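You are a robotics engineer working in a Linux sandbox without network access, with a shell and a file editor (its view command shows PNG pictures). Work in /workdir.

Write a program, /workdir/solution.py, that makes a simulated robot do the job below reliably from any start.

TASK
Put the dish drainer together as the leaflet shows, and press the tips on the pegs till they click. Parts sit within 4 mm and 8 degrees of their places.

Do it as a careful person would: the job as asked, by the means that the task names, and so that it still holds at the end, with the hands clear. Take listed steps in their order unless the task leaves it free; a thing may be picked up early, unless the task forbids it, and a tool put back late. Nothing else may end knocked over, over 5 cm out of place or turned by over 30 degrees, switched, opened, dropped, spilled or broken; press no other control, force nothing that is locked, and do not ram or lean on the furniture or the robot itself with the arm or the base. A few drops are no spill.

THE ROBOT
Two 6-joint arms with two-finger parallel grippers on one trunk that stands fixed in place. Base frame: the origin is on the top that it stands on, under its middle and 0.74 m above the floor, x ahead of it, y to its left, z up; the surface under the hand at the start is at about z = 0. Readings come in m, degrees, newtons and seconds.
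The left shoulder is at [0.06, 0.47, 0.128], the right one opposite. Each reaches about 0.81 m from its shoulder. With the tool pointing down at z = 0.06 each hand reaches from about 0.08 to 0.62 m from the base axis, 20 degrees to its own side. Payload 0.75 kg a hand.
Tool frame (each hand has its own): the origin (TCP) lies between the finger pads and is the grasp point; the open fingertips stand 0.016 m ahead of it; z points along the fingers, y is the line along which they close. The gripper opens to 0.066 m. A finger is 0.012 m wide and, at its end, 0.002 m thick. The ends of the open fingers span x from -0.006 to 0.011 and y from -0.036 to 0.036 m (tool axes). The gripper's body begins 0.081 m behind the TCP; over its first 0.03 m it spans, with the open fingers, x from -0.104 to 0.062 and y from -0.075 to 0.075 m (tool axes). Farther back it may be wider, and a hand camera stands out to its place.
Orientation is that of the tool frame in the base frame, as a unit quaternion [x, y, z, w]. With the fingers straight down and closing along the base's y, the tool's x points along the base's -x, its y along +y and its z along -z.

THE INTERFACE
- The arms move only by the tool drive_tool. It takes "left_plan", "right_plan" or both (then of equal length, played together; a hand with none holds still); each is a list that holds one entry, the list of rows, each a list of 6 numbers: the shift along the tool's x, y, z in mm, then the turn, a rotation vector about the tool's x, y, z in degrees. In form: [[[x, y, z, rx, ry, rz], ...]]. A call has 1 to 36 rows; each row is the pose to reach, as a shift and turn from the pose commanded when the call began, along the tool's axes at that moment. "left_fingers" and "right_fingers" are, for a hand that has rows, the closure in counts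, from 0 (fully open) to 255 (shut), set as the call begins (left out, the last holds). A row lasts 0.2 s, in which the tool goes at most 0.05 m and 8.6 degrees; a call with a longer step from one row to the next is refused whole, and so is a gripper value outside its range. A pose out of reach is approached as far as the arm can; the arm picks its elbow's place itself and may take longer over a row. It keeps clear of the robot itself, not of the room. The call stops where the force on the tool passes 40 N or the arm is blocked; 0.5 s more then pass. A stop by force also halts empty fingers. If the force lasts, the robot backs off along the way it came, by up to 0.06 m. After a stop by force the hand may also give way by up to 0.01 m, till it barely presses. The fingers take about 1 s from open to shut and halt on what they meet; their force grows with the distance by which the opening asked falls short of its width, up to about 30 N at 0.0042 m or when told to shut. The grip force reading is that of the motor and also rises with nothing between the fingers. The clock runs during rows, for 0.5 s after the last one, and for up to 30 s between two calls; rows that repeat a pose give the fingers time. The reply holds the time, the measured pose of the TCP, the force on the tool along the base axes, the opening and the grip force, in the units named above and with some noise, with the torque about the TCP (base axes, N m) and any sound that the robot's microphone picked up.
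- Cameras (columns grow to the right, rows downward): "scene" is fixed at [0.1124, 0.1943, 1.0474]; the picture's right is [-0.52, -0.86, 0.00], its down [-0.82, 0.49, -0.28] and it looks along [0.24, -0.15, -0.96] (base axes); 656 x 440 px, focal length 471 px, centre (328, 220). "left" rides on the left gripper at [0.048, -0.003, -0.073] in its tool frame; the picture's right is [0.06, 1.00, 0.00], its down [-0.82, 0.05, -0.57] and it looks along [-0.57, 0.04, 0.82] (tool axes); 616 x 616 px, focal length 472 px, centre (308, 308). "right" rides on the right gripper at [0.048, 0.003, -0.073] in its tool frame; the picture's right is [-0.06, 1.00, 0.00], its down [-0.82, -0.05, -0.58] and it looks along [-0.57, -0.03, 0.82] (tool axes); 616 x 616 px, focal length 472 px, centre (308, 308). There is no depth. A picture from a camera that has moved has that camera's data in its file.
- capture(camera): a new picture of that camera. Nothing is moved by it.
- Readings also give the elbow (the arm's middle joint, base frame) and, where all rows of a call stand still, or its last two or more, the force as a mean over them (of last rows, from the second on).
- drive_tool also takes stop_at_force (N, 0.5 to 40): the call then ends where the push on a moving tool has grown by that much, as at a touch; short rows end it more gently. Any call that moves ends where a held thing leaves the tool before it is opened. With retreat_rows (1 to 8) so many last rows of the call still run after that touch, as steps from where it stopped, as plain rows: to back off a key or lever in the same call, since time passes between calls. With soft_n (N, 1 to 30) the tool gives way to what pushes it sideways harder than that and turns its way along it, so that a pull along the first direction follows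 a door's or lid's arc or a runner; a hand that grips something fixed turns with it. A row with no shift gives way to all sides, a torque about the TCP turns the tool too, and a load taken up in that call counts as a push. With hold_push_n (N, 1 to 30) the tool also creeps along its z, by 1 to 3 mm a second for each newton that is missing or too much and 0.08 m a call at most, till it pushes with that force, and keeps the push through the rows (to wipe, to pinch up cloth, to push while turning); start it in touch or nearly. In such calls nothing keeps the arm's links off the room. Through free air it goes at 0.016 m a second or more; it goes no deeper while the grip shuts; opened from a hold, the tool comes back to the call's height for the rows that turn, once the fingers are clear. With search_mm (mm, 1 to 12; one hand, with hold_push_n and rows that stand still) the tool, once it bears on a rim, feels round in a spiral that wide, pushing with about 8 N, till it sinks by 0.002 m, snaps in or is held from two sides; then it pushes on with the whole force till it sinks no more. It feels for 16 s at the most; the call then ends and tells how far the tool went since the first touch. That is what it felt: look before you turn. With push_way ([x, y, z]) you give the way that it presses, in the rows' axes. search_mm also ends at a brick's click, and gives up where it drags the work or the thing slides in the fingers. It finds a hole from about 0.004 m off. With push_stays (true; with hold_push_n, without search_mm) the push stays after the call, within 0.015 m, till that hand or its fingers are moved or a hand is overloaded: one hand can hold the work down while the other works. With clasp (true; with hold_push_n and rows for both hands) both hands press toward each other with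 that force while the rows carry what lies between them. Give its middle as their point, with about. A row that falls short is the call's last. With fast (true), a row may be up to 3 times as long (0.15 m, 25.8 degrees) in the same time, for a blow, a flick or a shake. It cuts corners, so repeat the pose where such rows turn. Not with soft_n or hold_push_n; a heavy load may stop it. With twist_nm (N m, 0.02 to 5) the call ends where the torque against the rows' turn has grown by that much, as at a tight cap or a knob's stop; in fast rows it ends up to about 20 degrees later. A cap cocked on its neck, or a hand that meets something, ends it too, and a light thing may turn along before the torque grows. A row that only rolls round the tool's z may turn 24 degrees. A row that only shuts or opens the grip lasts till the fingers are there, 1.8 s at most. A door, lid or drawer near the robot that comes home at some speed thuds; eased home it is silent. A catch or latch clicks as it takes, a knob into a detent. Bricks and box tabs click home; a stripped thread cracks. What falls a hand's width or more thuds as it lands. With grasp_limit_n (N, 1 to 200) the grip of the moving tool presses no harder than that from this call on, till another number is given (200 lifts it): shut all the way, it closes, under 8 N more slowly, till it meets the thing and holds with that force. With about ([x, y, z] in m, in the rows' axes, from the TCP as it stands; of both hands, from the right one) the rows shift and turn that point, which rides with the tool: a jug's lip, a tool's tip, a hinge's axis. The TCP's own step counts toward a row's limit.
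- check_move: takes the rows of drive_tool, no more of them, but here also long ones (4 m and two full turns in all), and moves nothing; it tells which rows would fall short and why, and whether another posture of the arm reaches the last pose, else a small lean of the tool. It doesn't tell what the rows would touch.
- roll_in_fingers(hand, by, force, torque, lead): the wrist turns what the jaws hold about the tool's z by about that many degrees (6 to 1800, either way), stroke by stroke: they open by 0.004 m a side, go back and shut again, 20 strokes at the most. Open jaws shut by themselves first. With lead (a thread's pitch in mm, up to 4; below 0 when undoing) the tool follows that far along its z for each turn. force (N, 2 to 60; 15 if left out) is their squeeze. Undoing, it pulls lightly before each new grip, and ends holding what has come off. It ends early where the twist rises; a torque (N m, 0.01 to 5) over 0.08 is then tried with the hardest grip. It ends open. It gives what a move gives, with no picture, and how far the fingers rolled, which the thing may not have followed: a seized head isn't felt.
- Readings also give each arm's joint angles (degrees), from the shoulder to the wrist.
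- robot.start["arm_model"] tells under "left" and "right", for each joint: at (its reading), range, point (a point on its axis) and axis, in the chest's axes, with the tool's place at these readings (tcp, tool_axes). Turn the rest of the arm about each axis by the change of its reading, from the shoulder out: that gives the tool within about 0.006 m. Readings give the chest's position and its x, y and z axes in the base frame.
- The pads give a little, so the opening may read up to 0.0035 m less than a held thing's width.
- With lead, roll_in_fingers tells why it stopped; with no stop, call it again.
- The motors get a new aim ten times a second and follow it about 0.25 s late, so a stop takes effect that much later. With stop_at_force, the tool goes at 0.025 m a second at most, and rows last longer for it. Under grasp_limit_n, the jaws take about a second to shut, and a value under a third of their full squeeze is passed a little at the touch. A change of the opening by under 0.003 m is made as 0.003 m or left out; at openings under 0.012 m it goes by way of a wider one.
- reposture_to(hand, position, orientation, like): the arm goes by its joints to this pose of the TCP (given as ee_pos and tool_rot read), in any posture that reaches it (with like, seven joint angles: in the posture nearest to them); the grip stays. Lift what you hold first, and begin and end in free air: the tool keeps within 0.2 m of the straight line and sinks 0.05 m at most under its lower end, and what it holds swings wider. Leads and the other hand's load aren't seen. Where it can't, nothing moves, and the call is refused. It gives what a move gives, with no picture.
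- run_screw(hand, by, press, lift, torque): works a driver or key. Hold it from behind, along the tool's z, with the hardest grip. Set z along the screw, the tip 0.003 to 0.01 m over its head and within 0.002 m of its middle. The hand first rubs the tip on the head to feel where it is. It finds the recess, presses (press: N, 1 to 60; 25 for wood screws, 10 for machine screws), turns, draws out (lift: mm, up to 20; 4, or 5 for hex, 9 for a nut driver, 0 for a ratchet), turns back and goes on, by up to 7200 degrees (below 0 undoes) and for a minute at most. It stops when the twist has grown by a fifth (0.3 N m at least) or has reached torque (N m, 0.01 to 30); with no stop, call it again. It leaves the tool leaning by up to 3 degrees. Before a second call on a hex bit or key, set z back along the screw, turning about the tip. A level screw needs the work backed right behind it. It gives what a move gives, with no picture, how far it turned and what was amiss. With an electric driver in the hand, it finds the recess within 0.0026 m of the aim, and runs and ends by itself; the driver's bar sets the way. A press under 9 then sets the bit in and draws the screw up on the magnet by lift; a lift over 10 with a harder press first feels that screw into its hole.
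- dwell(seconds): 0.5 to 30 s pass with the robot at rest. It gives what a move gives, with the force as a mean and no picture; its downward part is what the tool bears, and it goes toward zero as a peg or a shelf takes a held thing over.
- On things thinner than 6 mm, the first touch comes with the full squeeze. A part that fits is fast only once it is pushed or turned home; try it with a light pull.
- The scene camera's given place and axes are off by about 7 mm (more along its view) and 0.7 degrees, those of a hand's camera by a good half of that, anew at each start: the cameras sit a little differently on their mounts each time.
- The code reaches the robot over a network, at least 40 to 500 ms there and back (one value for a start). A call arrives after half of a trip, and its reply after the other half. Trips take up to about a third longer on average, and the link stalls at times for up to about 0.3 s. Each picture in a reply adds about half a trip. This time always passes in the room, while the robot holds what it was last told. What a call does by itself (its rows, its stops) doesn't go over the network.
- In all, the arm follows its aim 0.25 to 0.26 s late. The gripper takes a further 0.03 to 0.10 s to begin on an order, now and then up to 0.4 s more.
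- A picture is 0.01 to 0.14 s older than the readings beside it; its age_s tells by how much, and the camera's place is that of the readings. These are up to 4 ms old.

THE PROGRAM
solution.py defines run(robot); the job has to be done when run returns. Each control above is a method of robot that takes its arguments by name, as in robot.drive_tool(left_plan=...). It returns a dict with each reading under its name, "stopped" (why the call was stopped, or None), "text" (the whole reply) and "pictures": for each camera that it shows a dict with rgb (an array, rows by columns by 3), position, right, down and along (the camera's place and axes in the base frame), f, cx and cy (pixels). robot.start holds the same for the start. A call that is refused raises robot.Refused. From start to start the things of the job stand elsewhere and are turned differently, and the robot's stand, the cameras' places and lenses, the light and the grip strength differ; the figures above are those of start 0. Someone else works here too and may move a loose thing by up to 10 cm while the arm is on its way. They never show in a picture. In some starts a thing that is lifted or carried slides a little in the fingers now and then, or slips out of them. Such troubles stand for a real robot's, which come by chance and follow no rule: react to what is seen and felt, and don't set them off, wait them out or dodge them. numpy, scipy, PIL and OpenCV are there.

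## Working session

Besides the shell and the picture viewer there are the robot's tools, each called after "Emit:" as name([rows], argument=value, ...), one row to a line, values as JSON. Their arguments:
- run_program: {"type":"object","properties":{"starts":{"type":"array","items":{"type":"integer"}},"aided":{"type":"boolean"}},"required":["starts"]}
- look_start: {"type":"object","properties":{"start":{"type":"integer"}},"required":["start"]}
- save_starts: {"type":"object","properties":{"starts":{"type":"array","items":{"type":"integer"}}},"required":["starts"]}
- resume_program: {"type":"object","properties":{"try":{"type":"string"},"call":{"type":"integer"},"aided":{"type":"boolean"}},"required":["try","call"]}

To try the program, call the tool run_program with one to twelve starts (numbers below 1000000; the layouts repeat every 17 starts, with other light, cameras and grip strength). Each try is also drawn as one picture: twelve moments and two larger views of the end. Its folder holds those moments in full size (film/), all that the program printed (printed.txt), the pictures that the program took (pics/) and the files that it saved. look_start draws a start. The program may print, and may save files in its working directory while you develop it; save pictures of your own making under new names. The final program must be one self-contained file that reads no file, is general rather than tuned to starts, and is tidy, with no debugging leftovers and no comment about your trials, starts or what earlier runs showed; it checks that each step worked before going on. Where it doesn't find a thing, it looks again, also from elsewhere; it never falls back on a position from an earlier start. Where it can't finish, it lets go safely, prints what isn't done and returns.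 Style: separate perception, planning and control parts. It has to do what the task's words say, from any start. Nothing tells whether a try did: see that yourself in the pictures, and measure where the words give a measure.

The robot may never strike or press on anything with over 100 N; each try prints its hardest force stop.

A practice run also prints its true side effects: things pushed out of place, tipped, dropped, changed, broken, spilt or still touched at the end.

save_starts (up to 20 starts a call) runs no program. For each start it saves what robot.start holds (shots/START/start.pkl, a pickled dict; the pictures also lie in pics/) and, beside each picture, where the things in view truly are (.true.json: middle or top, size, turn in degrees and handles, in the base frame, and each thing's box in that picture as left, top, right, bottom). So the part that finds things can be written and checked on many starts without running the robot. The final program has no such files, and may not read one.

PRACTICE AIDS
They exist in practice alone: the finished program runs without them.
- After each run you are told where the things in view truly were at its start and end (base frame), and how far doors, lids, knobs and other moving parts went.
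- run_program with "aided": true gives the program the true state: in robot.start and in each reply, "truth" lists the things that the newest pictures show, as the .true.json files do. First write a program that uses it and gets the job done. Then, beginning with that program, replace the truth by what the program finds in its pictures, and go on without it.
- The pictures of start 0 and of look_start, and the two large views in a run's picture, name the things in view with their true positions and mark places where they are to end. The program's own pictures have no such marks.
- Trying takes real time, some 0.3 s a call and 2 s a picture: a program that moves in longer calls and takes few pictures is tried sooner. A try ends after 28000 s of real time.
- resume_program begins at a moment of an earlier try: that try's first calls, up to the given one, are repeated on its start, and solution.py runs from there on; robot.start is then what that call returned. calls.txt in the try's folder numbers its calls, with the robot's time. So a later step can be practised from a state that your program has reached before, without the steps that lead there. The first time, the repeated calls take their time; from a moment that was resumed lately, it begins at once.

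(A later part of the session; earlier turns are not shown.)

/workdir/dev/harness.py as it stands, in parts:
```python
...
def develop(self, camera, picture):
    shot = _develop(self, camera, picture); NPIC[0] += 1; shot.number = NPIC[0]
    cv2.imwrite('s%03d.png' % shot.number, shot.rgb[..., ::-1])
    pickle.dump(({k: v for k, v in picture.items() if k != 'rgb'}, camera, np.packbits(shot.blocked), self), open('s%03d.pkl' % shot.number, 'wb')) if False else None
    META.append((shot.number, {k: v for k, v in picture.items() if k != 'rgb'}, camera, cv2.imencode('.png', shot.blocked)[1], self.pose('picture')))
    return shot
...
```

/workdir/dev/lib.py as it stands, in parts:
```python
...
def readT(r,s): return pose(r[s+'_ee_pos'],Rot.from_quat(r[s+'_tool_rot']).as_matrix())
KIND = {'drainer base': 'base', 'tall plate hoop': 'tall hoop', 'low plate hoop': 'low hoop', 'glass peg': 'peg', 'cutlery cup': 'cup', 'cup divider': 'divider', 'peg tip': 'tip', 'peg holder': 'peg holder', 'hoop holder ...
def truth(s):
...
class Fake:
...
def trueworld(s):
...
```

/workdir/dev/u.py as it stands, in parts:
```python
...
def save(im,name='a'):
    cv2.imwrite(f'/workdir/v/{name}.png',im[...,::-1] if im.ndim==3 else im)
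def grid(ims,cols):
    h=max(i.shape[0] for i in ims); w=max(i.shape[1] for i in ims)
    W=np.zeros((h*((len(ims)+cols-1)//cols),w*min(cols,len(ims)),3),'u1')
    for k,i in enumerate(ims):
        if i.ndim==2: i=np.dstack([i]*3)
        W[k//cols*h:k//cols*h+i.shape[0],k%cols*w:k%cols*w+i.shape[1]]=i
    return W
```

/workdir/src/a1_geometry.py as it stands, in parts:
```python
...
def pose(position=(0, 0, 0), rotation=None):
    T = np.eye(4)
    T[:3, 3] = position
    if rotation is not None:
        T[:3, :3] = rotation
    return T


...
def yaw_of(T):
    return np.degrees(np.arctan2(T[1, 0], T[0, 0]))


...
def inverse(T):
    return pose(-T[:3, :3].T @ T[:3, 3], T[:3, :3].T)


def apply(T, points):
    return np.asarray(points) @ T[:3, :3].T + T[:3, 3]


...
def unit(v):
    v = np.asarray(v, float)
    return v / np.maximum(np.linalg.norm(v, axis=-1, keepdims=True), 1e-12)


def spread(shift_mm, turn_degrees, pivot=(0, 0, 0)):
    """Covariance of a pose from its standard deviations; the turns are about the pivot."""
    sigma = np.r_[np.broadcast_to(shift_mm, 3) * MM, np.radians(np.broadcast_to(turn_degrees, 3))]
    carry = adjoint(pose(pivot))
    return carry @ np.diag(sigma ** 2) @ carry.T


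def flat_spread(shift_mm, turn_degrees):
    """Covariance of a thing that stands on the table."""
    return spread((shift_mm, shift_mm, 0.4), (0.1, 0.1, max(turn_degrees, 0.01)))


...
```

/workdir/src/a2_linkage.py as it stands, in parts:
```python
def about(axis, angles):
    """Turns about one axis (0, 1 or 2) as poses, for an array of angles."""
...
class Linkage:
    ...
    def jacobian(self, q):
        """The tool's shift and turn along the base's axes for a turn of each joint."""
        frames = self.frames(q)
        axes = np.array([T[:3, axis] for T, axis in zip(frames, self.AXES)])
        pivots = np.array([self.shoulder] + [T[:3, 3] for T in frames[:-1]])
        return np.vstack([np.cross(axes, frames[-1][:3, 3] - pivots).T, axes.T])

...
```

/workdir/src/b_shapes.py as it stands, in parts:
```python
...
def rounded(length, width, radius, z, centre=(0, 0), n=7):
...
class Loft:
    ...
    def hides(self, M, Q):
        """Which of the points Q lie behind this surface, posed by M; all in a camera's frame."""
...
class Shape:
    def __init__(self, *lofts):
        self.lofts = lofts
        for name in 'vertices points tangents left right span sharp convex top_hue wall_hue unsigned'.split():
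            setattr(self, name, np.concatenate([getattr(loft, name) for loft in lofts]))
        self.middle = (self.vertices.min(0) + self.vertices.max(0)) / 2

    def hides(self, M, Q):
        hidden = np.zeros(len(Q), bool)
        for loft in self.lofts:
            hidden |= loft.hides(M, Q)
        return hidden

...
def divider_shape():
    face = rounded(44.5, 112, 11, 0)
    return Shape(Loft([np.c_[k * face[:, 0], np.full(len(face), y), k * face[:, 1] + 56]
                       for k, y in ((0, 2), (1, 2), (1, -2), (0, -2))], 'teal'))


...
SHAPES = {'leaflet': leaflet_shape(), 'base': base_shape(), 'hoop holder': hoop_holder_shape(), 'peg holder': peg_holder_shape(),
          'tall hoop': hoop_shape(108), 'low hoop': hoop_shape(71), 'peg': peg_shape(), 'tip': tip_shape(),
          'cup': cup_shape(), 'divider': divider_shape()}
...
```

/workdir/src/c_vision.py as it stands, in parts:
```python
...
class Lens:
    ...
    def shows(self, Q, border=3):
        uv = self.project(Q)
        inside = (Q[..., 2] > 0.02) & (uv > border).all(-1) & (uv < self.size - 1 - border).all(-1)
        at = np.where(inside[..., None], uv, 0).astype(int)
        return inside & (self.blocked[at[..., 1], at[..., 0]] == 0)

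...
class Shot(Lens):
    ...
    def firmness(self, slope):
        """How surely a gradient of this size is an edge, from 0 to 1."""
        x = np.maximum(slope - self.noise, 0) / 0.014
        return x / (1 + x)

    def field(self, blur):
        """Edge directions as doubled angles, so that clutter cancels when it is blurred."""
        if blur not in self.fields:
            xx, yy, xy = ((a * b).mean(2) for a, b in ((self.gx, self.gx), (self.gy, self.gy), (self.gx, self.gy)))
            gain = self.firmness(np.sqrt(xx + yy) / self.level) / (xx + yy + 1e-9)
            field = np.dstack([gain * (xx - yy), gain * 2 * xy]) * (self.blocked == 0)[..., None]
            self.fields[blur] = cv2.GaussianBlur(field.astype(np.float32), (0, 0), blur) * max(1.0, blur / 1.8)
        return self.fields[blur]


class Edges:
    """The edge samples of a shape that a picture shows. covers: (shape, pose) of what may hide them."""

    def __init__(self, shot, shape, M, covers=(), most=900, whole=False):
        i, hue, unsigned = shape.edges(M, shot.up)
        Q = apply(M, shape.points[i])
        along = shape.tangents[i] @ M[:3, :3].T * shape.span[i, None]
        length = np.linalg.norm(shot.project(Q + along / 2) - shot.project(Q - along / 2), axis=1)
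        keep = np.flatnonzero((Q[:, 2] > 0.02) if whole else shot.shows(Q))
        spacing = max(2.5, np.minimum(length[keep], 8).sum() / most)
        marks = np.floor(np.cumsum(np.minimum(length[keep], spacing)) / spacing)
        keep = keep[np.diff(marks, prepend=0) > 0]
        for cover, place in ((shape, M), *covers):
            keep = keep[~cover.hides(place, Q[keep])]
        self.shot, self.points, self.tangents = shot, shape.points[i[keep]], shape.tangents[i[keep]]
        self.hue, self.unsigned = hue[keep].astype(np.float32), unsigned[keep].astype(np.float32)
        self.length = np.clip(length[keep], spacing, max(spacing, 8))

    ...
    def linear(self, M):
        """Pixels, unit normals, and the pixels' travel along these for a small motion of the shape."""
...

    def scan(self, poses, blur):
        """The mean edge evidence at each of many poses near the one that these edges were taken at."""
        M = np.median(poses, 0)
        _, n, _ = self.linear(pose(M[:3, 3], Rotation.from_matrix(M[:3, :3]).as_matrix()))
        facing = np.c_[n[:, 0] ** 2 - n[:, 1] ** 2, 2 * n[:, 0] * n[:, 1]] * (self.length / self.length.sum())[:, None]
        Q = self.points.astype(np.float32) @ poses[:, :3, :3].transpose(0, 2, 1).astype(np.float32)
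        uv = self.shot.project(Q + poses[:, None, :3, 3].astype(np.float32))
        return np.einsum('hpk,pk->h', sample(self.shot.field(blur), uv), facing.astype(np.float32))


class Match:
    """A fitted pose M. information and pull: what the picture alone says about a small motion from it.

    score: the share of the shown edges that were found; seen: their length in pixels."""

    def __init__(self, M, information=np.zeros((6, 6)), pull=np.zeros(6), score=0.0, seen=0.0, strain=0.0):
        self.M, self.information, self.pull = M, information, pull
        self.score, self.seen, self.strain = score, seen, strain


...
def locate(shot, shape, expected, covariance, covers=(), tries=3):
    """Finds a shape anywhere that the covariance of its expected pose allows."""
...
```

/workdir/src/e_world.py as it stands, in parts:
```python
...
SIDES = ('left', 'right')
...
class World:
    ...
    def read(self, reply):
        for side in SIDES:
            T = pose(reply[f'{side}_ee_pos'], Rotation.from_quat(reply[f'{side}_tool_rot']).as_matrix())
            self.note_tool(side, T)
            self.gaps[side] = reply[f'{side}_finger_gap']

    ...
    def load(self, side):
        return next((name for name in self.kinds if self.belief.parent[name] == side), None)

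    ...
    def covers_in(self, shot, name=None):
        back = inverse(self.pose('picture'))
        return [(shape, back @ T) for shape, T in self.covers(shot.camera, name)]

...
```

```bash
cd /workdir; cat runs/012*/log.txt
```

```text
still1 2.7 [ 45.9  42.7  23.7   0.1 115.   45.8] [419.4 -98.3 228.6] [-0.002, 1.0, -0.008, -0.009]
still1 3.4 [ 45.9  42.7  24.    0.  114.7  45.8] [420.1 -97.6 227.5] [-0.001, 1.0, -0.008, -0.008]
still1 4.2 [ 45.9  42.7  24.    0.  114.7  45.8] [420.1 -97.7 227.4] [-0.001, 1.0, -0.009, -0.008]
still1 4.9 [ 45.9  42.7  24.    0.  114.7  45.8] [420.1 -97.7 227.3] [-0.001, 1.0, -0.009, -0.008]
still1 5.7 [ 45.9  42.7  24.1   0.  114.7  45.8] [420.1 -97.8 227.2] [-0.001, 1.0, -0.009, -0.008]
still1 6.5 [ 45.9  42.7  24.1   0.  114.7  45.8] [420.1 -97.8 227.1] [-0.001, 1.0, -0.009, -0.008]
still5 8.0 [ 45.9  42.7  24.1   0.  114.7  45.8] [420.1 -97.9 227. ] [-0.001, 1.0, -0.009, -0.009]
still5 9.6 [ 45.9  42.7  24.1   0.  114.7  45.7] [420.1 -98.2 226.6] [-0.001, 1.0, -0.009, -0.009]
still5 11.2 [ 45.9  42.7  24.2   0.  114.7  45.7] [420.2 -98.3 226.5] [-0.001, 1.0, -0.01, -0.009]
still5 12.7 [ 45.9  42.7  24.2   0.  114.6  45.7] [420.2 -98.4 226.4] [-0.001, 1.0, -0.01, -0.009]
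still5 14.3 [ 45.9  42.7  24.2   0.  114.6  45.7] [420.2 -98.4 226.3] [-0.001, 1.0, -0.01, -0.009]
still5 15.9 [ 45.9  42.7  24.2   0.  114.6  45.7] [420.2 -98.5 226.2] [-0.001, 1.0, -0.01, -0.009]
dwell [ 45.9  42.7  24.3   0.  114.6  45.7]
dwell [ 45.9  42.7  24.3   0.  114.6  45.7]
dwell [ 45.9  42.7  24.3   0.  114.6  45.7]
z.1 21.8 [ 45.9  42.6  24.3   0.  114.6  45.7] [420.2 -98.3 226.1] [-0.001, 1.0, -0.01, -0.01]
z.1 23.0 [ 45.9  42.6  24.3   0.  114.6  45.7] [420.2 -98.4 226.1] [-0.001, 1.0, -0.011, -0.01]
z.1 24.1 [ 45.9  42.6  24.3   0.  114.6  45.7] [420.2 -98.4 226. ] [-0.001, 1.0, -0.011, -0.01]
z.1 25.3 [ 45.9  42.6  25.2   0.  114.   45.7] [421.3 -97.9 221.9] [-0.001, 1.0, -0.011, -0.011]
z.1 26.4 [ 45.9  42.6  25.2   0.  114.   45.7] [421.2 -97.9 221.8] [-0.001, 1.0, -0.011, -0.011]
z.1 27.6 [ 45.9  42.6  25.3   0.  114.   45.7] [421.2 -98.  221.8] [-0.001, 1.0, -0.012, -0.011]
z.1 28.8 [ 45.9  42.6  25.3   0.  114.   45.7] [421.2 -98.  221.8] [-0.001, 1.0, -0.012, -0.011]
z.1 29.9 [ 45.9  42.6  25.3   0.  114.   45.7] [421.1 -98.  221.8] [-0.001, 1.0, -0.012, -0.011]
z.1 31.1 [ 45.9  42.6  25.4   0.  114.   45.7] [421.1 -98.1 221.9] [-0.001, 1.0, -0.012, -0.011]
z.1 32.2 [ 45.9  42.5  25.4   0.  114.   45.7] [421.1 -98.1 221.9] [-0.001, 1.0, -0.012, -0.011]
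z.1 33.4 [ 45.9  42.5  25.4   0.  114.   45.7] [421.  -98.2 221.9] [-0.001, 1.0, -0.012, -0.011]
z.1 34.5 [ 45.9  42.5  25.    0.  114.4  45.7] [420.1 -99.  223.8] [-0.001, 1.0, -0.012, -0.011]
z.1 35.7 [ 45.9  42.5  25.2   0.  114.   45.7] [420.8 -98.1 223.1] [-0.001, 1.0, -0.01, -0.01]
z.1 36.9 [ 45.9  42.5  25.2   0.  114.   45.7] [420.8 -98.2 223. ] [-0.001, 1.0, -0.011, -0.01]
z.1 38.0 [ 45.9  42.5  25.2   0.  114.   45.7] [420.8 -98.3 223. ] [-0.001, 1.0, -0.011, -0.01]
z.1 39.2 [ 45.9  42.5  25.3   0.  114.   45.7] [420.7 -98.3 223. ] [-0.001, 1.0, -0.011, -0.01]
z.1 40.4 [ 45.9  42.5  25.3   0.  114.   45.7] [420.7 -98.4 223. ] [-0.001, 1.0, -0.011, -0.01]
z.1 41.5 [ 45.9  42.5  25.3   0.  114.3  45.7] [420.3 -98.9 223.4] [-0.001, 1.0, -0.013, -0.011]
z.1 42.7 [ 45.9  42.4  26.1   0.  113.6  45.7] [420.8 -98.3 219.4] [-0.001, 1.0, -0.014, -0.013]
z.1 43.9 [ 45.9  42.4  26.1   0.  113.7  45.7] [420.8 -98.3 219.6] [-0.001, 1.0, -0.014, -0.013]
z.1 45.0 [ 45.9  42.4  26.1   0.  113.7  45.7] [420.8 -98.4 219.8] [-0.001, 1.0, -0.014, -0.012]
z.1 46.2 [ 45.9  42.3  26.8   0.  113.1  45.7] [421.4 -98.  217.1] [-0.001, 1.0, -0.014, -0.013]
z.1 47.3 [ 45.9  42.3  26.8   0.  113.3  45.7] [420.8 -98.7 217.3] [-0.001, 1.0, -0.016, -0.014]
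z.1 48.5 [ 45.9  42.3  26.8   0.  113.3  45.7] [420.8 -98.7 217.6] [-0.001, 1.0, -0.016, -0.014]
z.1 49.6 [ 45.9  42.3  26.7   0.  113.3  45.7] [420.7 -98.5 217.8] [-0.001, 1.0, -0.015, -0.014]
z.1 50.8 [ 45.9  42.3  26.7   0.  113.4  45.7] [420.8 -98.5 218.1] [-0.001, 1.0, -0.015, -0.013]
z.1 52.0 [ 45.8  42.3  26.7   0.  113.4  45.7] [420.8 -98.5 218.3] [-0.001, 1.0, -0.015, -0.013]
z.1 53.1 [ 45.8  42.2  26.6   0.  113.4  45.7] [421.  -98.5 218.3] [-0.001, 1.0, -0.014, -0.013]
z.1 54.3 [ 45.8  42.2  26.6  -0.1 113.4  45.6] [421.  -98.5 218.5] [-0.001, 1.0, -0.014, -0.013]
z.1 55.5 [ 45.8  42.2  26.6  -0.1 113.4  45.6] [421.  -98.5 218.7] [-0.001, 1.0, -0.014, -0.012]
-z.1 56.6 [ 45.8  42.2  26.6  -0.1 113.4  45.6] [421.  -98.5 219.1] [-0.001, 1.0, -0.014, -0.012]
-z.1 57.8 [ 45.8  42.2  26.6  -0.1 113.3  45.6] [421.  -98.5 219.3] [-0.001, 1.0, -0.014, -0.012]
-z.1 58.9 [ 45.8  42.2  26.6  -0.1 113.3  45.6] [421.  -98.5 219.4] [-0.001, 1.0, -0.013, -0.012]
-z.1 60.1 [ 45.8  42.2  26.6  -0.1 113.3  45.6] [421.  -98.5 219.6] [-0.001, 1.0, -0.013, -0.012]
-z.1 61.2 [ 45.8  42.2  26.6  -0.1 113.3  45.6] [420.9 -98.5 219.6] [-0.001, 1.0, -0.013, -0.012]
-z.1 62.4 [ 45.8  42.1  26.6  -0.1 113.3  45.6] [420.9 -98.5 219.8] [-0.001, 1.0, -0.013, -0.011]
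-z.1 63.6 [ 45.8  42.1  26.5  -0.1 113.3  45.6] [420.9 -98.5 219.9] [-0.001, 1.0, -0.013, -0.011]
-z.1 64.7 [ 45.8  42.1  26.5  -0.1 113.3  45.6] [420.9 -98.5 220. ] [-0.001, 1.0, -0.013, -0.011]
-z.1 65.9 [ 45.8  42.1  26.3  -0.1 113.6  45.6] [420.3 -99.2 221.3] [-0.001, 1.0, -0.013, -0.012]
-z.1 67.0 [ 45.8  42.1  26.3  -0.1 113.6  45.6] [420.3 -99.2 221.5] [-0.001, 1.0, -0.013, -0.012]
-z.1 68.2 [ 45.8  42.1  26.7  -0.1 113.1  45.6] [421.4 -98.2 219.3] [-0.001, 1.0, -0.012, -0.011]
-z.1 69.4 [ 45.8  42.1  26.7  -0.1 113.5  45.6] [420.2 -99.3 219.6] [-0.001, 1.0, -0.015, -0.013]
-z.1 70.5 [ 45.8  42.1  26.7  -0.1 113.5  45.6] [420.3 -99.2 219.9] [-0.001, 1.0, -0.014, -0.013]
-z.1 71.7 [ 45.8  42.1  26.6  -0.1 113.5  45.6] [420.5 -99.3 220.2] [-0.001, 1.0, -0.014, -0.012]
-z.1 72.9 [ 45.8  42.1  26.6  -0.1 113.5  45.6] [420.5 -99.3 220.4] [-0.001, 1.0, -0.014, -0.012]
-z.1 74.0 [ 45.8  42.1  26.5  -0.1 113.5  45.6] [420.6 -99.3 220.6] [-0.001, 1.0, -0.014, -0.012]
-z.1 75.2 [ 45.8  42.1  26.5  -0.1 113.5  45.6] [420.5 -99.  220.7] [-0.001, 1.0, -0.013, -0.012]
-z.1 76.6 [ 45.8  42.1  26.5  -0.1 113.5  45.6] [420.5 -99.  221. ] [-0.001, 1.0, -0.013, -0.011]
-z.1 77.8 [ 45.8  42.   26.5  -0.1 113.5  45.6] [420.5 -99.  221.2] [-0.001, 1.0, -0.013, -0.011]
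-z.1 78.9 [ 45.8  42.   26.4  -0.1 113.5  45.6] [420.6 -99.2 221.4] [-0.001, 1.0, -0.013, -0.011]
-z.1 80.1 [ 45.8  42.   26.4  -0.1 113.5  45.6] [420.6 -99.2 221.6] [-0.001, 1.0, -0.012, -0.011]
-z.1 81.2 [ 45.8  42.   26.4  -0.1 113.5  45.6] [420.6 -99.2 221.7] [-0.001, 1.0, -0.012, -0.011]
-z.1 82.4 [ 45.8  42.   26.4  -0.1 113.6  45.6] [420.4 -99.5 221.9] [-0.001, 1.0, -0.013, -0.011]
-z.1 83.5 [ 45.8  42.   25.4  -0.1 114.3  45.6] [419.9 -99.8 226.5] [-0.001, 1.0, -0.011, -0.01]
-z.1 84.7 [ 45.8  42.   25.3  -0.1 114.3  45.6] [420.  -99.8 226.6] [-0.002, 1.0, -0.011, -0.01]
-z.1 85.8 [ 45.8  42.   25.3  -0.1 114.3  45.6] [420.  -99.7 226.7] [-0.002, 1.0, -0.011, -0.009]
-z.1 87.0 [ 45.8  42.1  25.3  -0.1 114.3  45.6] [420.1 -99.7 226.8] [-0.002, 1.0, -0.011, -0.009]
-z.1 88.2 [ 45.8  42.1  25.   -0.1 114.5  45.6] [419.7 -99.9 228. ] [-0.002, 1.0, -0.011, -0.009]
-z.1 89.3 [ 45.8  42.1  24.9  -0.1 114.5  45.6] [419.8 -99.9 228.1] [-0.002, 1.0, -0.01, -0.009]
-z.1 90.5 [ 45.8  42.1  24.9  -0.1 114.5  45.6] [419.9 -99.9 228.1] [-0.002, 1.0, -0.01, -0.009]
back 92.0 [ 45.8  42.1  26.1  -0.1 114.   45.6] [419.8 -99.7 222.7] [-0.001, 1.0, -0.014, -0.012]
back 93.6 [ 45.8  41.8  25.9  -0.1 114.1  45.6] [ 419.5 -100.4  226.6] [-0.001, 1.0, -0.011, -0.01]
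back 95.1 [ 45.8  41.8  25.7  -0.1 114.1  45.6] [ 419.7 -100.3  227.7] [-0.002, 1.0, -0.011, -0.009]
back 96.7 [ 45.8  41.8  25.7  -0.1 114.2  45.6] [ 419.6 -100.4  227.5] [-0.002, 1.0, -0.011, -0.01]
back 98.3 [ 45.8  41.8  25.9  -0.1 114.1  45.6] [ 419.6 -100.2  226.5] [-0.002, 1.0, -0.011, -0.01]
back 99.8 [ 45.8  41.9  25.2  -0.1 114.4  45.6] [ 420.  -100.2  228.2] [-0.002, 1.0, -0.01, -0.009]
back 101.4 [ 45.8  41.9  26.3  -0.1 113.9  45.6] [ 419.8 -100.1  222.8] [-0.001, 1.0, -0.014, -0.012]
back 103.0 [ 45.8  41.9  25.6  -0.1 114.2  45.6] [ 419.7 -100.3  226.5] [-0.002, 1.0, -0.012, -0.01]
rz.1 104.1 [ 45.8  41.9  25.6  -0.1 114.2  45.6] [ 419.7 -100.3  226.6] [-0.002, 1.0, -0.012, -0.01]
rz.1 105.3 [ 45.8  42.   25.5  -0.1 114.2  45.6] [ 419.8 -100.2  226.7] [-0.002, 1.0, -0.012, -0.01]
rz.1 106.4 [ 45.8  42.4  24.5  -0.1 114.8  45.8] [420.3 -99.7 228.2] [0.001, 1.0, -0.01, -0.009]
rz.1 107.6 [ 45.8  42.4  24.4  -0.1 114.8  45.8] [420.3 -99.6 228.2] [0.001, 1.0, -0.01, -0.009]
rz.1 108.8 [ 45.8  42.4  24.4  -0.1 114.8  45.8] [420.3 -99.6 228.1] [0.001, 1.0, -0.01, -0.009]
rz.1 110.0 [ 45.8  42.4  24.5   0.1 114.5  46.1] [420.5 -98.8 227.7] [0.002, 1.0, -0.008, -0.008]
rz.1 111.2 [ 45.8  42.4  24.9   0.1 114.3  46.1] [420.5 -98.6 226. ] [0.002, 1.0, -0.009, -0.009]
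rz.1 112.3 [ 45.8  42.4  24.9   0.1 114.3  46.1] [420.5 -98.6 225.9] [0.002, 1.0, -0.01, -0.009]
rz.1 113.5 [ 45.8  42.4  24.9   0.1 114.3  46.1] [420.5 -98.7 225.9] [0.003, 1.0, -0.01, -0.01]
rz.1 114.6 [ 45.8  42.4  24.7   0.  114.6  46.3] [419.9 -99.4 227.2] [0.004, 1.0, -0.01, -0.01]
rz.1 115.8 [ 45.8  42.4  24.6   0.  114.6  46.3] [420.  -99.4 227.3] [0.004, 1.0, -0.01, -0.01]
rz.1 117.0 [ 45.8  42.4  24.6   0.  114.6  46.5] [420.2 -99.3 227.3] [0.007, 1.0, -0.01, -0.009]
rz.1 118.1 [ 45.8  42.4  24.6   0.  114.6  46.6] [420.2 -99.3 227.4] [0.007, 1.0, -0.01, -0.009]
rz.1 119.3 [ 45.8  42.4  25.1  -0.1 114.1  46.8] [421.1 -98.8 224.5] [0.009, 1.0, -0.011, -0.009]
rz.1 120.5 [ 45.8  42.4  25.2  -0.1 114.1  46.8] [421.1 -98.9 224.4] [0.009, 1.0, -0.011, -0.009]
rz.1 121.6 [ 45.8  42.4  25.2  -0.1 114.1  46.8] [421.  -98.9 224.4] [0.01, 1.0, -0.011, -0.009]
rz.1 122.8 [ 45.8  42.4  24.4  -0.1 114.6  47. ] [420.7 -99.3 228.4] [0.011, 1.0, -0.01, -0.007]
rz.1 123.9 [ 45.8  42.4  25.2   0.1 114.   47.2] [420.7 -98.2 224.5] [0.012, 1.0, -0.009, -0.01]
rz.1 125.1 [ 45.8  42.3  24.4   0.1 114.6  47.4] [420.1 -99.1 228.4] [0.014, 1.0, -0.009, -0.008]
rz.1 126.2 [ 45.8  42.4  24.4   0.1 114.6  47.4] [420.2 -99.1 228.4] [0.014, 1.0, -0.009, -0.008]
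xy.2 127.4 [ 45.8  42.4  24.5   0.1 114.3  47.4] [420.7 -98.4 227.8] [0.014, 1.0, -0.007, -0.007]
xy.2 128.6 [ 45.8  42.4  25.5   0.1 113.8  47.4] [421.1 -98.3 223.2] [0.014, 1.0, -0.01, -0.01]
xy.2 129.7 [ 45.8  42.3  24.9   0.1 114.5  47.5] [420.  -99.1 226.2] [0.015, 1.0, -0.01, -0.01]
xy.2 130.9 [ 45.8  42.4  25.3   0.1 113.8  47.5] [421.  -98.  223.6] [0.015, 1.0, -0.01, -0.009]
xy.2 132.1 [ 45.8  42.3  25.4   0.1 113.8  47.5] [420.9 -98.  223.5] [0.015, 1.0, -0.01, -0.009]
xy.2 133.2 [ 45.8  42.3  25.4   0.  113.8  47.5] [420.8 -98.  223.5] [0.015, 1.0, -0.01, -0.009]
xy.2 134.4 [ 45.9  42.3  25.4   0.  113.8  47.5] [420.8 -98.  223.5] [0.015, 1.0, -0.009, -0.01]
xy.2 135.5 [ 45.9  42.3  25.5   0.  113.8  47.5] [420.7 -98.  223.4] [0.015, 1.0, -0.01, -0.01]
xy.2 136.7 [ 45.9  42.3  25.5   0.  114.   47.6] [420.5 -98.4 223.8] [0.015, 1.0, -0.011, -0.011]
xy.2 137.8 [ 45.9  42.3  25.5   0.  114.   47.6] [420.5 -98.4 223.9] [0.016, 1.0, -0.01, -0.01]
xy.2 139.0 [ 45.9  42.3  25.4   0.  114.   47.6] [420.4 -98.3 224. ] [0.016, 1.0, -0.01, -0.01]
xy.2 140.1 [ 46.   42.3  25.2   0.  114.3  47.8] [418.9 -98.2 225. ] [0.016, 1.0, -0.011, -0.011]
xy.2 141.3 [ 46.   42.3  25.1   0.  114.3  47.8] [418.9 -98.1 225.2] [0.016, 1.0, -0.011, -0.011]
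xy.2 142.5 [ 46.   42.3  25.1   0.  114.3  47.8] [418.9 -98.  225.4] [0.016, 1.0, -0.011, -0.01]
xy.2 143.6 [ 46.   42.3  25.1   0.  114.3  47.8] [418.9 -97.9 225.5] [0.016, 1.0, -0.01, -0.01]
xy.2 144.8 [ 46.   42.3  25.    0.  114.1  47.8] [419.7 -97.4 225.5] [0.016, 1.0, -0.01, -0.008]
xy.2 145.9 [ 46.1  42.3  25.4   0.  113.9  47.9] [419.2 -96.6 224.1] [0.017, 1.0, -0.01, -0.009]
xy.2 147.1 [ 46.2  42.3  25.1   0.  114.4  48. ] [417.8 -96.8 225.5] [0.016, 1.0, -0.011, -0.01]
xy.2 148.4 [ 46.2  42.3  25.    0.  114.4  48. ] [417.7 -96.7 225.9] [0.016, 1.0, -0.01, -0.01]
xy.2 149.6 [ 46.2  42.3  24.9   0.  114.4  48. ] [417.7 -96.7 226. ] [0.016, 1.0, -0.01, -0.01]
```

```bash
cd /workdir/dev; cat > g5.py <<'E'
from lib import *
import sys
np.set_printoptions(precision=2, suppress=True, linewidth=220, floatmode='fixed', sign=' ')
D=pickle.load(open(glob.glob('/workdir/runs/011*/d.pkl')[0],'rb'))
w=World(Fake(0))
for s in SIDES:
  L=w.linkages[s]; X=[d for d in D if d[1]==s]
  q=np.degrees([d[4] for d in X]); r=np.array([d[5] for d in X])[:,[0,1,3,4,5,6]]
  sg=np.sign(((q-q.mean(0))*(r-r.mean(0))).sum(0)); off=(q-sg*r).mean(0); q=np.radians(sg*r+off)
  tau=np.array([L.jacobian(a).T@np.r_[d[6],d[7]] for a,d in zip(q,X)]); lag=np.degrees([d[2]+d[3][-1]-a for a,d in zip(q,X)])
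  tags=np.array([d[0] for d in X]); tags[1:25]='up'; tags[35:73]='dn'
  for t in ('up','dn','creep','one','oneb','slow','slowb'): print(s,t.ljust(6),'lag',lag[tags==t].mean(0),'tau',tau[tags==t].mean(0),'sd',tau[tags==t].std(0))
  for a,b in (('up','dn'),('one','oneb'),('slow','slowb')): print('kp Nm/deg',-(tau[tags==a].mean(0)-tau[tags==b].mean(0))/(lag[tags==a].mean(0)-lag[tags==b].mean(0)))
E
python g5.py
```

```text
left up     lag [ 0.41 -1.48 -0.08  0.10 -0.15 -0.05] tau [-0.23  0.04 -2.32 -0.10 -1.67  0.03] sd [ 0.17  0.23  0.59  0.10  0.30  0.05]
left dn     lag [-0.34 -0.34 -0.95 -0.14  0.00  0.24] tau [ 0.26  0.61  2.69  0.19  1.52 -0.04] sd [ 0.15  0.26  0.50  0.10  0.24  0.05]
left creep  lag [-0.41 -0.42 -0.73  0.05  0.09 -0.11] tau [ 0.10  0.44  2.21  0.11  1.27 -0.09] sd [ 0.12  0.06  0.35  0.05  0.22  0.02]
left one    lag [-0.45 -0.25 -0.94 -0.22 -0.03  0.06] tau [ 0.27  0.72  2.71  0.16  1.45 -0.07] sd [ 0.20  0.31  0.54  0.12  0.33  0.01]
left oneb   lag [ 0.00 -1.31  0.03  0.04 -0.34 -0.63] tau [-0.23 -0.07 -2.79 -0.13 -1.90  0.07] sd [ 0.18  0.14  0.36  0.08  0.16  0.02]
left slow   lag [-0.69 -0.21 -0.82 -0.11 -0.18 -0.31] tau [ 0.24  0.79  2.95  0.13  1.60 -0.06] sd [ 0.23  0.17  0.18  0.13  0.05  0.02]
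left slowb  lag [-0.15 -1.33  0.13  0.08 -0.42 -0.87] tau [-0.23 -0.07 -2.83 -0.13 -1.92  0.08] sd [ 0.21  0.13  0.27  0.11  0.17  0.02]
kp Nm/deg [  0.66  -0.50   5.80   1.22 -20.86   0.21]
kp Nm/deg [  1.11  -0.74   5.69   1.14 -10.58   0.20]
kp Nm/deg [  0.87  -0.77   6.09   1.37 -15.10   0.26]
right up     lag [ 0.20 -2.52  1.60  0.02 -1.15 -0.30] tau [-0.14  0.36 -0.17 -0.07 -0.55  0.06] sd [ 0.30  1.16  1.76  0.11  1.88  0.04]
right dn     lag [-0.21 -1.14 -0.59 -0.11  0.07  0.29] tau [ 0.21  0.05 -0.15  0.13 -0.25 -0.07] sd [ 0.22  1.17  1.94  0.09  2.11  0.04]
right creep  lag [-0.15 -2.37  0.94 -0.10 -0.75  0.30] tau [ 0.36 -0.23 -1.14  0.16 -1.62 -0.09] sd [ 0.13  0.51  1.40  0.04  1.99  0.03]
right one    lag [-0.09 -1.31 -0.22 -0.12 -0.16  0.29] tau [ 0.05  0.42  0.36  0.08  0.23 -0.12] sd [ 0.19  1.25  2.44  0.07  2.73  0.02]
right oneb   lag [-0.08 -2.67  1.18  0.21 -0.83 -0.26] tau [-0.00 -0.29 -1.67 -0.06 -2.37  0.12] sd [ 0.20  0.68  1.02  0.08  1.06  0.02]
right slow   lag [-0.25 -1.31  0.27 -0.09 -0.36  0.34] tau [ 0.28 -0.18 -0.12  0.16 -0.04 -0.11] sd [ 0.21  0.99  1.62  0.08  1.71  0.02]
right slowb  lag [ 0.03 -2.33  0.53  0.16 -0.57 -0.28] tau [-0.14  0.42 -0.88 -0.11 -1.71  0.11] sd [ 0.17  1.14  1.58  0.06  1.52  0.02]
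kp Nm/deg [ 0.84  0.22  0.01  1.50 -0.24  0.22]
kp Nm/deg [ 5.63 -0.53  1.45  0.42 -3.85  0.44]
kp Nm/deg [ 1.53  0.58  2.93  1.06 -7.99  0.35]
```

```bash
cd /workdir/dev
python - <<'E'
from u import *
ims=[cv2.imread(f'/workdir/shots/{s}/pics/000_scene.png')[...,::-1] for s in (1,3,6,9,12,15)]
save(grid(ims,2))
E
ls ../shots
```

```text
0
1
10
11
12
13
14
15
16
2
3
4
5
6
7
8
9
```

View /workdir/v/a.png

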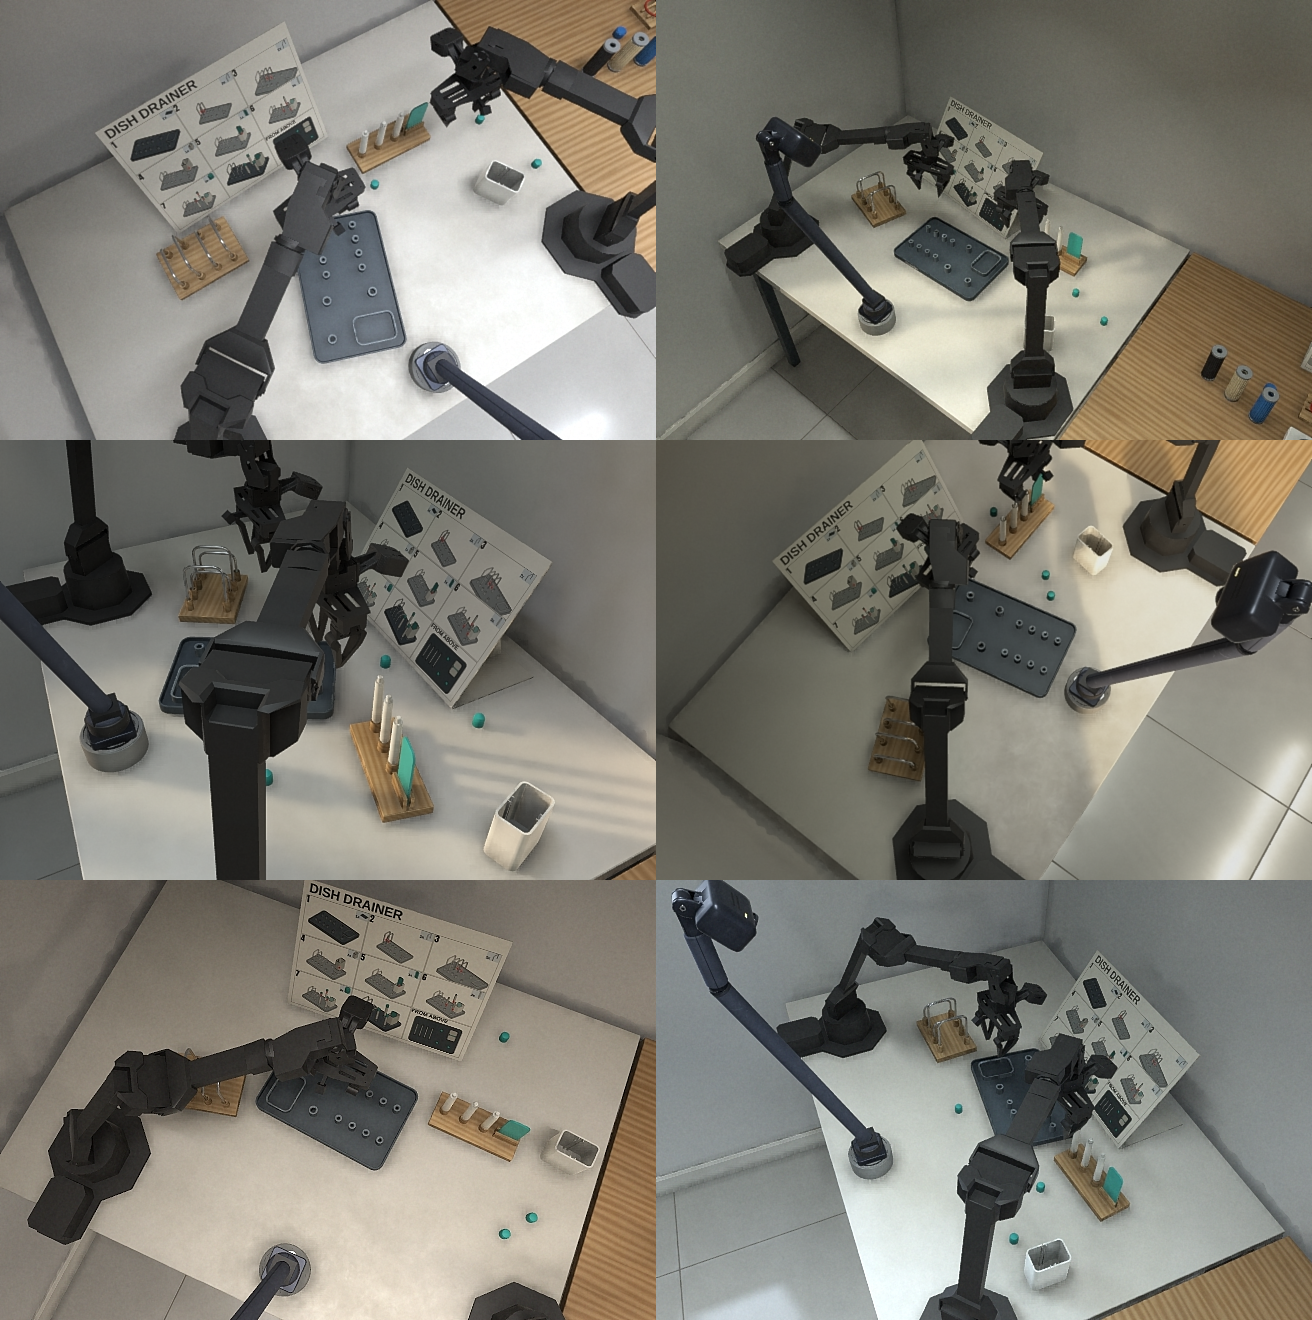

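```bash
cd /workdir; python - <<'E'
import re
p='src/c_vision.py'; s=open(p).read()
old=s[s.index('    def field(self, blur):'):s.index('class Edges:')]
new='''    def field(self, blur, tint):
        """Blurred edge directions: as doubled angles, so that clutter cancels, and as steps in one colour."""
        key = (round(2 * np.log2(blur)), *tint)
        if key not in self.fields:
            xx, yy, xy = ((a * b).mean(2) for a, b in ((self.gx, self.gx), (self.gy, self.gy), (self.gx, self.gy)))
            gain = self.firmness(np.sqrt(xx + yy) / self.level) / (xx + yy + 1e-9)
            step = np.dstack([self.gx @ tint, self.gy @ tint])
            size = np.linalg.norm(step, axis=2, keepdims=True) + 1e-9
            field = np.dstack([gain * (xx - yy), gain * 2 * xy, step / size * self.firmness(size / self.level[..., None])])
            field = (field * (self.blocked == 0)[..., None]).astype(np.float32)
            self.fields[key] = cv2.GaussianBlur(field, (0, 0), blur) * max(1.0, blur / 1.8)
        return self.fields[key]


'''
s=s.replace(old,new)
old=s[s.index('    def scan(self, poses, blur):'):s.index('class Match:')]
new='''    def scan(self, poses, blur):
        """The mean edge evidence at each of many poses near the one that these edges were taken at."""
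        _, n, _ = self.linear(self.M)
        sign = np.clip(self.hue @ self.tint / max(self.tint @ self.tint, 1e-9), -1, 1)[:, None]
        facing = np.c_[np.c_[n[:, 0] ** 2 - n[:, 1] ** 2, 2 * n[:, 0] * n[:, 1]] * (1 - 0.7 * np.abs(sign)), sign * n]
        facing = (facing * (self.length / self.length.sum())[:, None]).astype(np.float32)
        lens = np.array([[self.shot.f, 0, self.shot.centre[0]], [0, self.shot.f, self.shot.centre[1]], [0, 0, 1]])
        rows = (lens @ poses[:, :3]).astype(np.float32).transpose(1, 0, 2)
        u, v, depth = rows @ np.c_[self.points, np.ones(len(self))].astype(np.float32).T
        values = cv2.remap(self.shot.field(blur, self.tint), u / depth, v / depth, cv2.INTER_LINEAR)
        return values.reshape(len(poses), -1) @ facing.ravel()


'''
s=s.replace(old,new)
s=s.replace("        self.shot, self.points, self.tangents = shot, shape.points[i[keep]], shape.tangents[i[keep]]\n",
"        self.shot, self.M, self.tint = shot, M, shape.tint\n        self.points, self.tangents = shape.points[i[keep]], shape.tangents[i[keep]]\n")
open(p,'w').write(s)
p='src/b_shapes.py'; s=open(p).read()
s=s.replace("        self.middle = (self.vertices.min(0) + self.vertices.max(0)) / 2\n","        self.middle, self.tint = (self.vertices.min(0) + self.vertices.max(0)) / 2, lofts[0].top_hue[0]\n        self.reach = np.linalg.norm(self.vertices - self.middle, axis=1).max()\n")
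s=s.replace('''    face = rounded(44.5, 112, 11, 0)
''','''    face = np.vstack([rounded(44.5, 112, 11, 0)[:14], rounded(44.5, 112, 3, 0)[14:]])
''')
open(p,'w').write(s)
E
cat > src/f_search.py <<'E'


# ======================================================================================
# Perception 4: searching a picture for things whose place isn't known.
# ======================================================================================

WORK_AREA = np.array([[0.0, -0.64], [0.8, 0.58]])
GRAIN = {'leaflet': 0.016, 'base': 0.012, 'hoop holder': 0.008, 'peg holder': 0.008, 'cup': 0.005, 'tip': 0.004}


def open_places(world, shot, kind, rest, area, name=None):
    """Places in an area where the middle of a thing would be in plain view, and not within another thing."""
    step = 1.3 * GRAIN[kind]
    places = np.stack(np.meshgrid(*[np.arange(low, high, step) for low, high in area.T]), -1).reshape(-1, 2)
    places = np.c_[places, np.full(len(places), apply(rest, SHAPES[kind].middle)[2])]
    back = inverse(world.pose('picture'))
    places = places[shot.shows(apply(back, places))]
    for shape, M in world.covers_in(shot, name):
        places = places[~shape.hides(M, apply(back, places))]
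    return places


def sweep(world, shot, kind, rest, places, yaws, most):
    """The likeliest poses of a thing that rests in a given way, with its middle at one of the places."""
    shape, back, grain = SHAPES[kind], inverse(world.pose('picture')), GRAIN[kind]
    centred = pose(-apply(rest, shape.middle)) @ rest
    sectors = np.array_split(yaws, int(np.ceil(np.ptp(yaws) / 0.5)) or 1)
    tiles = np.unique(np.floor(unit(apply(back, places))[:, :2] / 0.25), axis=0, return_inverse=True)[1].ravel()
    merits, poses = [np.zeros(0)], [np.zeros((0, 4, 4))]
    for tile in np.unique(tiles):
        near = places[tiles == tile]
        for sector in sectors:
            M = back @ pose(near.mean(0)) @ about(2, sector.mean()) @ centred
            edges = Edges(shot, shape, M, most=70, whole=True)
            if len(edges) < 6:
                continue
            T = np.repeat(about(2, sector) @ centred, len(near), 0)
            T[:, :3, 3] += np.tile(near, (len(sector), 1))
            merit = edges.scan(back @ T, max(1.3, grain * shot.f / apply(M, shape.middle)[2]))
            best = np.argsort(-merit)[:60]
            merits.append(merit[best])
            poses.append(T[best])
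    merits, poses, chosen = np.concatenate(merits), np.concatenate(poses), []
    corners = poses[:, :3, :3] @ shape.vertices[::len(shape.vertices) // 8].T + poses[:, :3, 3:]
    while len(chosen) < most and len(merits) and np.isfinite(merits.max()):
        best = merits.argmax()
        chosen.append((merits[best], poses[best]))
        merits[np.linalg.norm(corners - corners[best], axis=1).max(1) < 4 * grain] = -np.inf
    return chosen
E
cat > dev/s1.py <<'E'
from lib import *
import sys,time
for s in map(int,sys.argv[1:]):
    T=trueworld(s); w=World(Fake(s)); st=Fake(s).start
    for cam in ['scene']:
        shot=w.develop(cam,st['pictures'][cam]); back=inverse(w.pose('picture'))
        for kind in GRAIN:
            t0=time.time(); shape=SHAPES[kind]
            pl=open_places(w,shot,kind,np.eye(4),WORK_AREA)
            span={'tip':0,'hoop holder':1,'cup':1,'base':2,'peg holder':2,'leaflet':2}[kind]*np.pi
            yaws=np.arange(0,span+1e-6,1.3*GRAIN[kind]/shape.reach)
            c=sweep(w,shot,kind,np.eye(4),pl,yaws,6); t1=time.time(); out=[]
            for m,P in c:
                cov=flat_spread(GRAIN[kind]*800,0 if kind=='tip' else np.degrees(.8*GRAIN[kind]/shape.reach))+spread((0,0,GRAIN[kind]*600),.3)
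                mt=locate(shot,shape,back@P,cov,w.covers_in(shot),1)
                Q=inverse(back)@mt.M
                tr=[T.pose(n) for n,k in T.kinds.items() if k==kind]
                ok=any(np.linalg.norm((Q-x)[:2,3])<.03 and (kind=='tip' or abs((yaw_of(Q)-yaw_of(x)+span*90/np.pi)%(span*180/np.pi)-span*90/np.pi)<8) for x in tr)
                out.append('%s%.2f/%.2f/%d'%('*' if ok else '',m,mt.score,mt.seen))
            print(s,cam,kind.ljust(11),'%.1f %.1f'%(t1-t0,time.time()-t1),' '.join(out))
E
cd dev; python s1.py 0 1 3
```

```text
0 scene leaflet     0.6 0.1 1.45/0.41/351 1.28/0.17/656 1.28/0.35/931 1.19/0.19/716 1.14/0.19/726 1.12/0.22/614
0 scene base        1.0 0.2 0.22/0.44/1538 *0.21/0.59/1656 0.20/0.19/2228 0.18/0.28/2347 0.17/0.44/1534 0.17/0.22/1887
0 scene hoop holder 0.5 0.1 0.32/0.19/495 *0.31/0.56/880 0.31/0.21/335 0.29/0.12/232 0.29/0.26/587 0.28/0.08/582
0 scene peg holder  0.6 0.1 0.43/0.18/347 *0.41/0.51/645 0.40/0.12/477 0.39/0.17/385 0.39/0.33/297 0.38/0.10/552
0 scene cup         0.5 0.1 0.39/0.40/322 *0.35/0.50/412 0.34/0.38/377 0.33/0.16/105 0.33/0.38/115 0.32/0.34/175
0 scene tip         0.1 0.0 *0.63/0.59/52 *0.61/0.56/45 *0.59/0.52/47 0.40/0.29/45 0.37/0.34/45 0.34/0.18/45
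1 scene leaflet     0.6 0.1 1.16/0.18/545 1.12/0.18/603 1.03/0.25/487 0.96/0.22/435 0.94/0.20/555 0.90/0.29/1223
1 scene base        1.0 0.2 *0.30/0.57/2284 0.25/0.40/2130 0.20/0.08/1394 0.19/0.08/1027 0.19/0.10/1572 0.19/0.18/2436
1 scene hoop holder 0.5 0.1 *0.37/0.54/807 0.31/0.21/382 0.29/0.32/522 0.27/0.36/455 0.26/0.28/470 *0.26/0.54/807
1 scene peg holder  0.5 0.1 0.40/0.13/397 *0.38/0.50/692 0.36/0.12/482 0.35/0.32/360 0.35/0.14/300 0.34/0.15/515
1 scene cup         0.5 0.1 0.36/0.39/367 0.34/0.33/430 0.32/0.32/420 0.31/0.15/147 0.31/0.31/422 0.30/0.29/230
1 scene tip         0.1 0.0 *0.53/0.34/47 *0.51/0.42/47 0.47/0.33/45 *0.43/0.00/0 0.41/0.21/45 0.37/0.30/45
3 scene leaflet     0.3 0.1 0.96/0.31/1179 0.96/0.26/1220 0.91/0.23/359 0.88/0.36/351 0.81/0.26/1210 0.81/0.27/597
3 scene base        0.6 0.2 *0.26/0.59/1907 0.21/0.45/1915 0.21/0.21/1280 0.19/0.10/1624 0.19/0.24/1182 0.19/0.15/2258
3 scene hoop holder 0.3 0.1 *0.19/0.53/252 0.18/0.09/387 0.17/0.24/242 0.16/0.28/630 0.15/0.18/792 0.15/0.21/467
3 scene peg holder  0.4 0.1 0.25/0.14/480 0.22/0.17/480 0.21/0.13/555 0.21/0.12/485 0.21/0.14/492 0.21/0.25/482
3 scene cup         0.3 0.1 0.31/0.28/260 0.27/0.28/260 0.25/0.34/292 0.24/0.23/297 0.23/0.20/280 0.23/0.24/210
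3 scene tip         0.1 0.0 *0.64/0.45/40 *0.59/0.47/37 0.42/0.34/35 0.38/0.34/35 0.37/0.33/35 0.36/0.17/35
```

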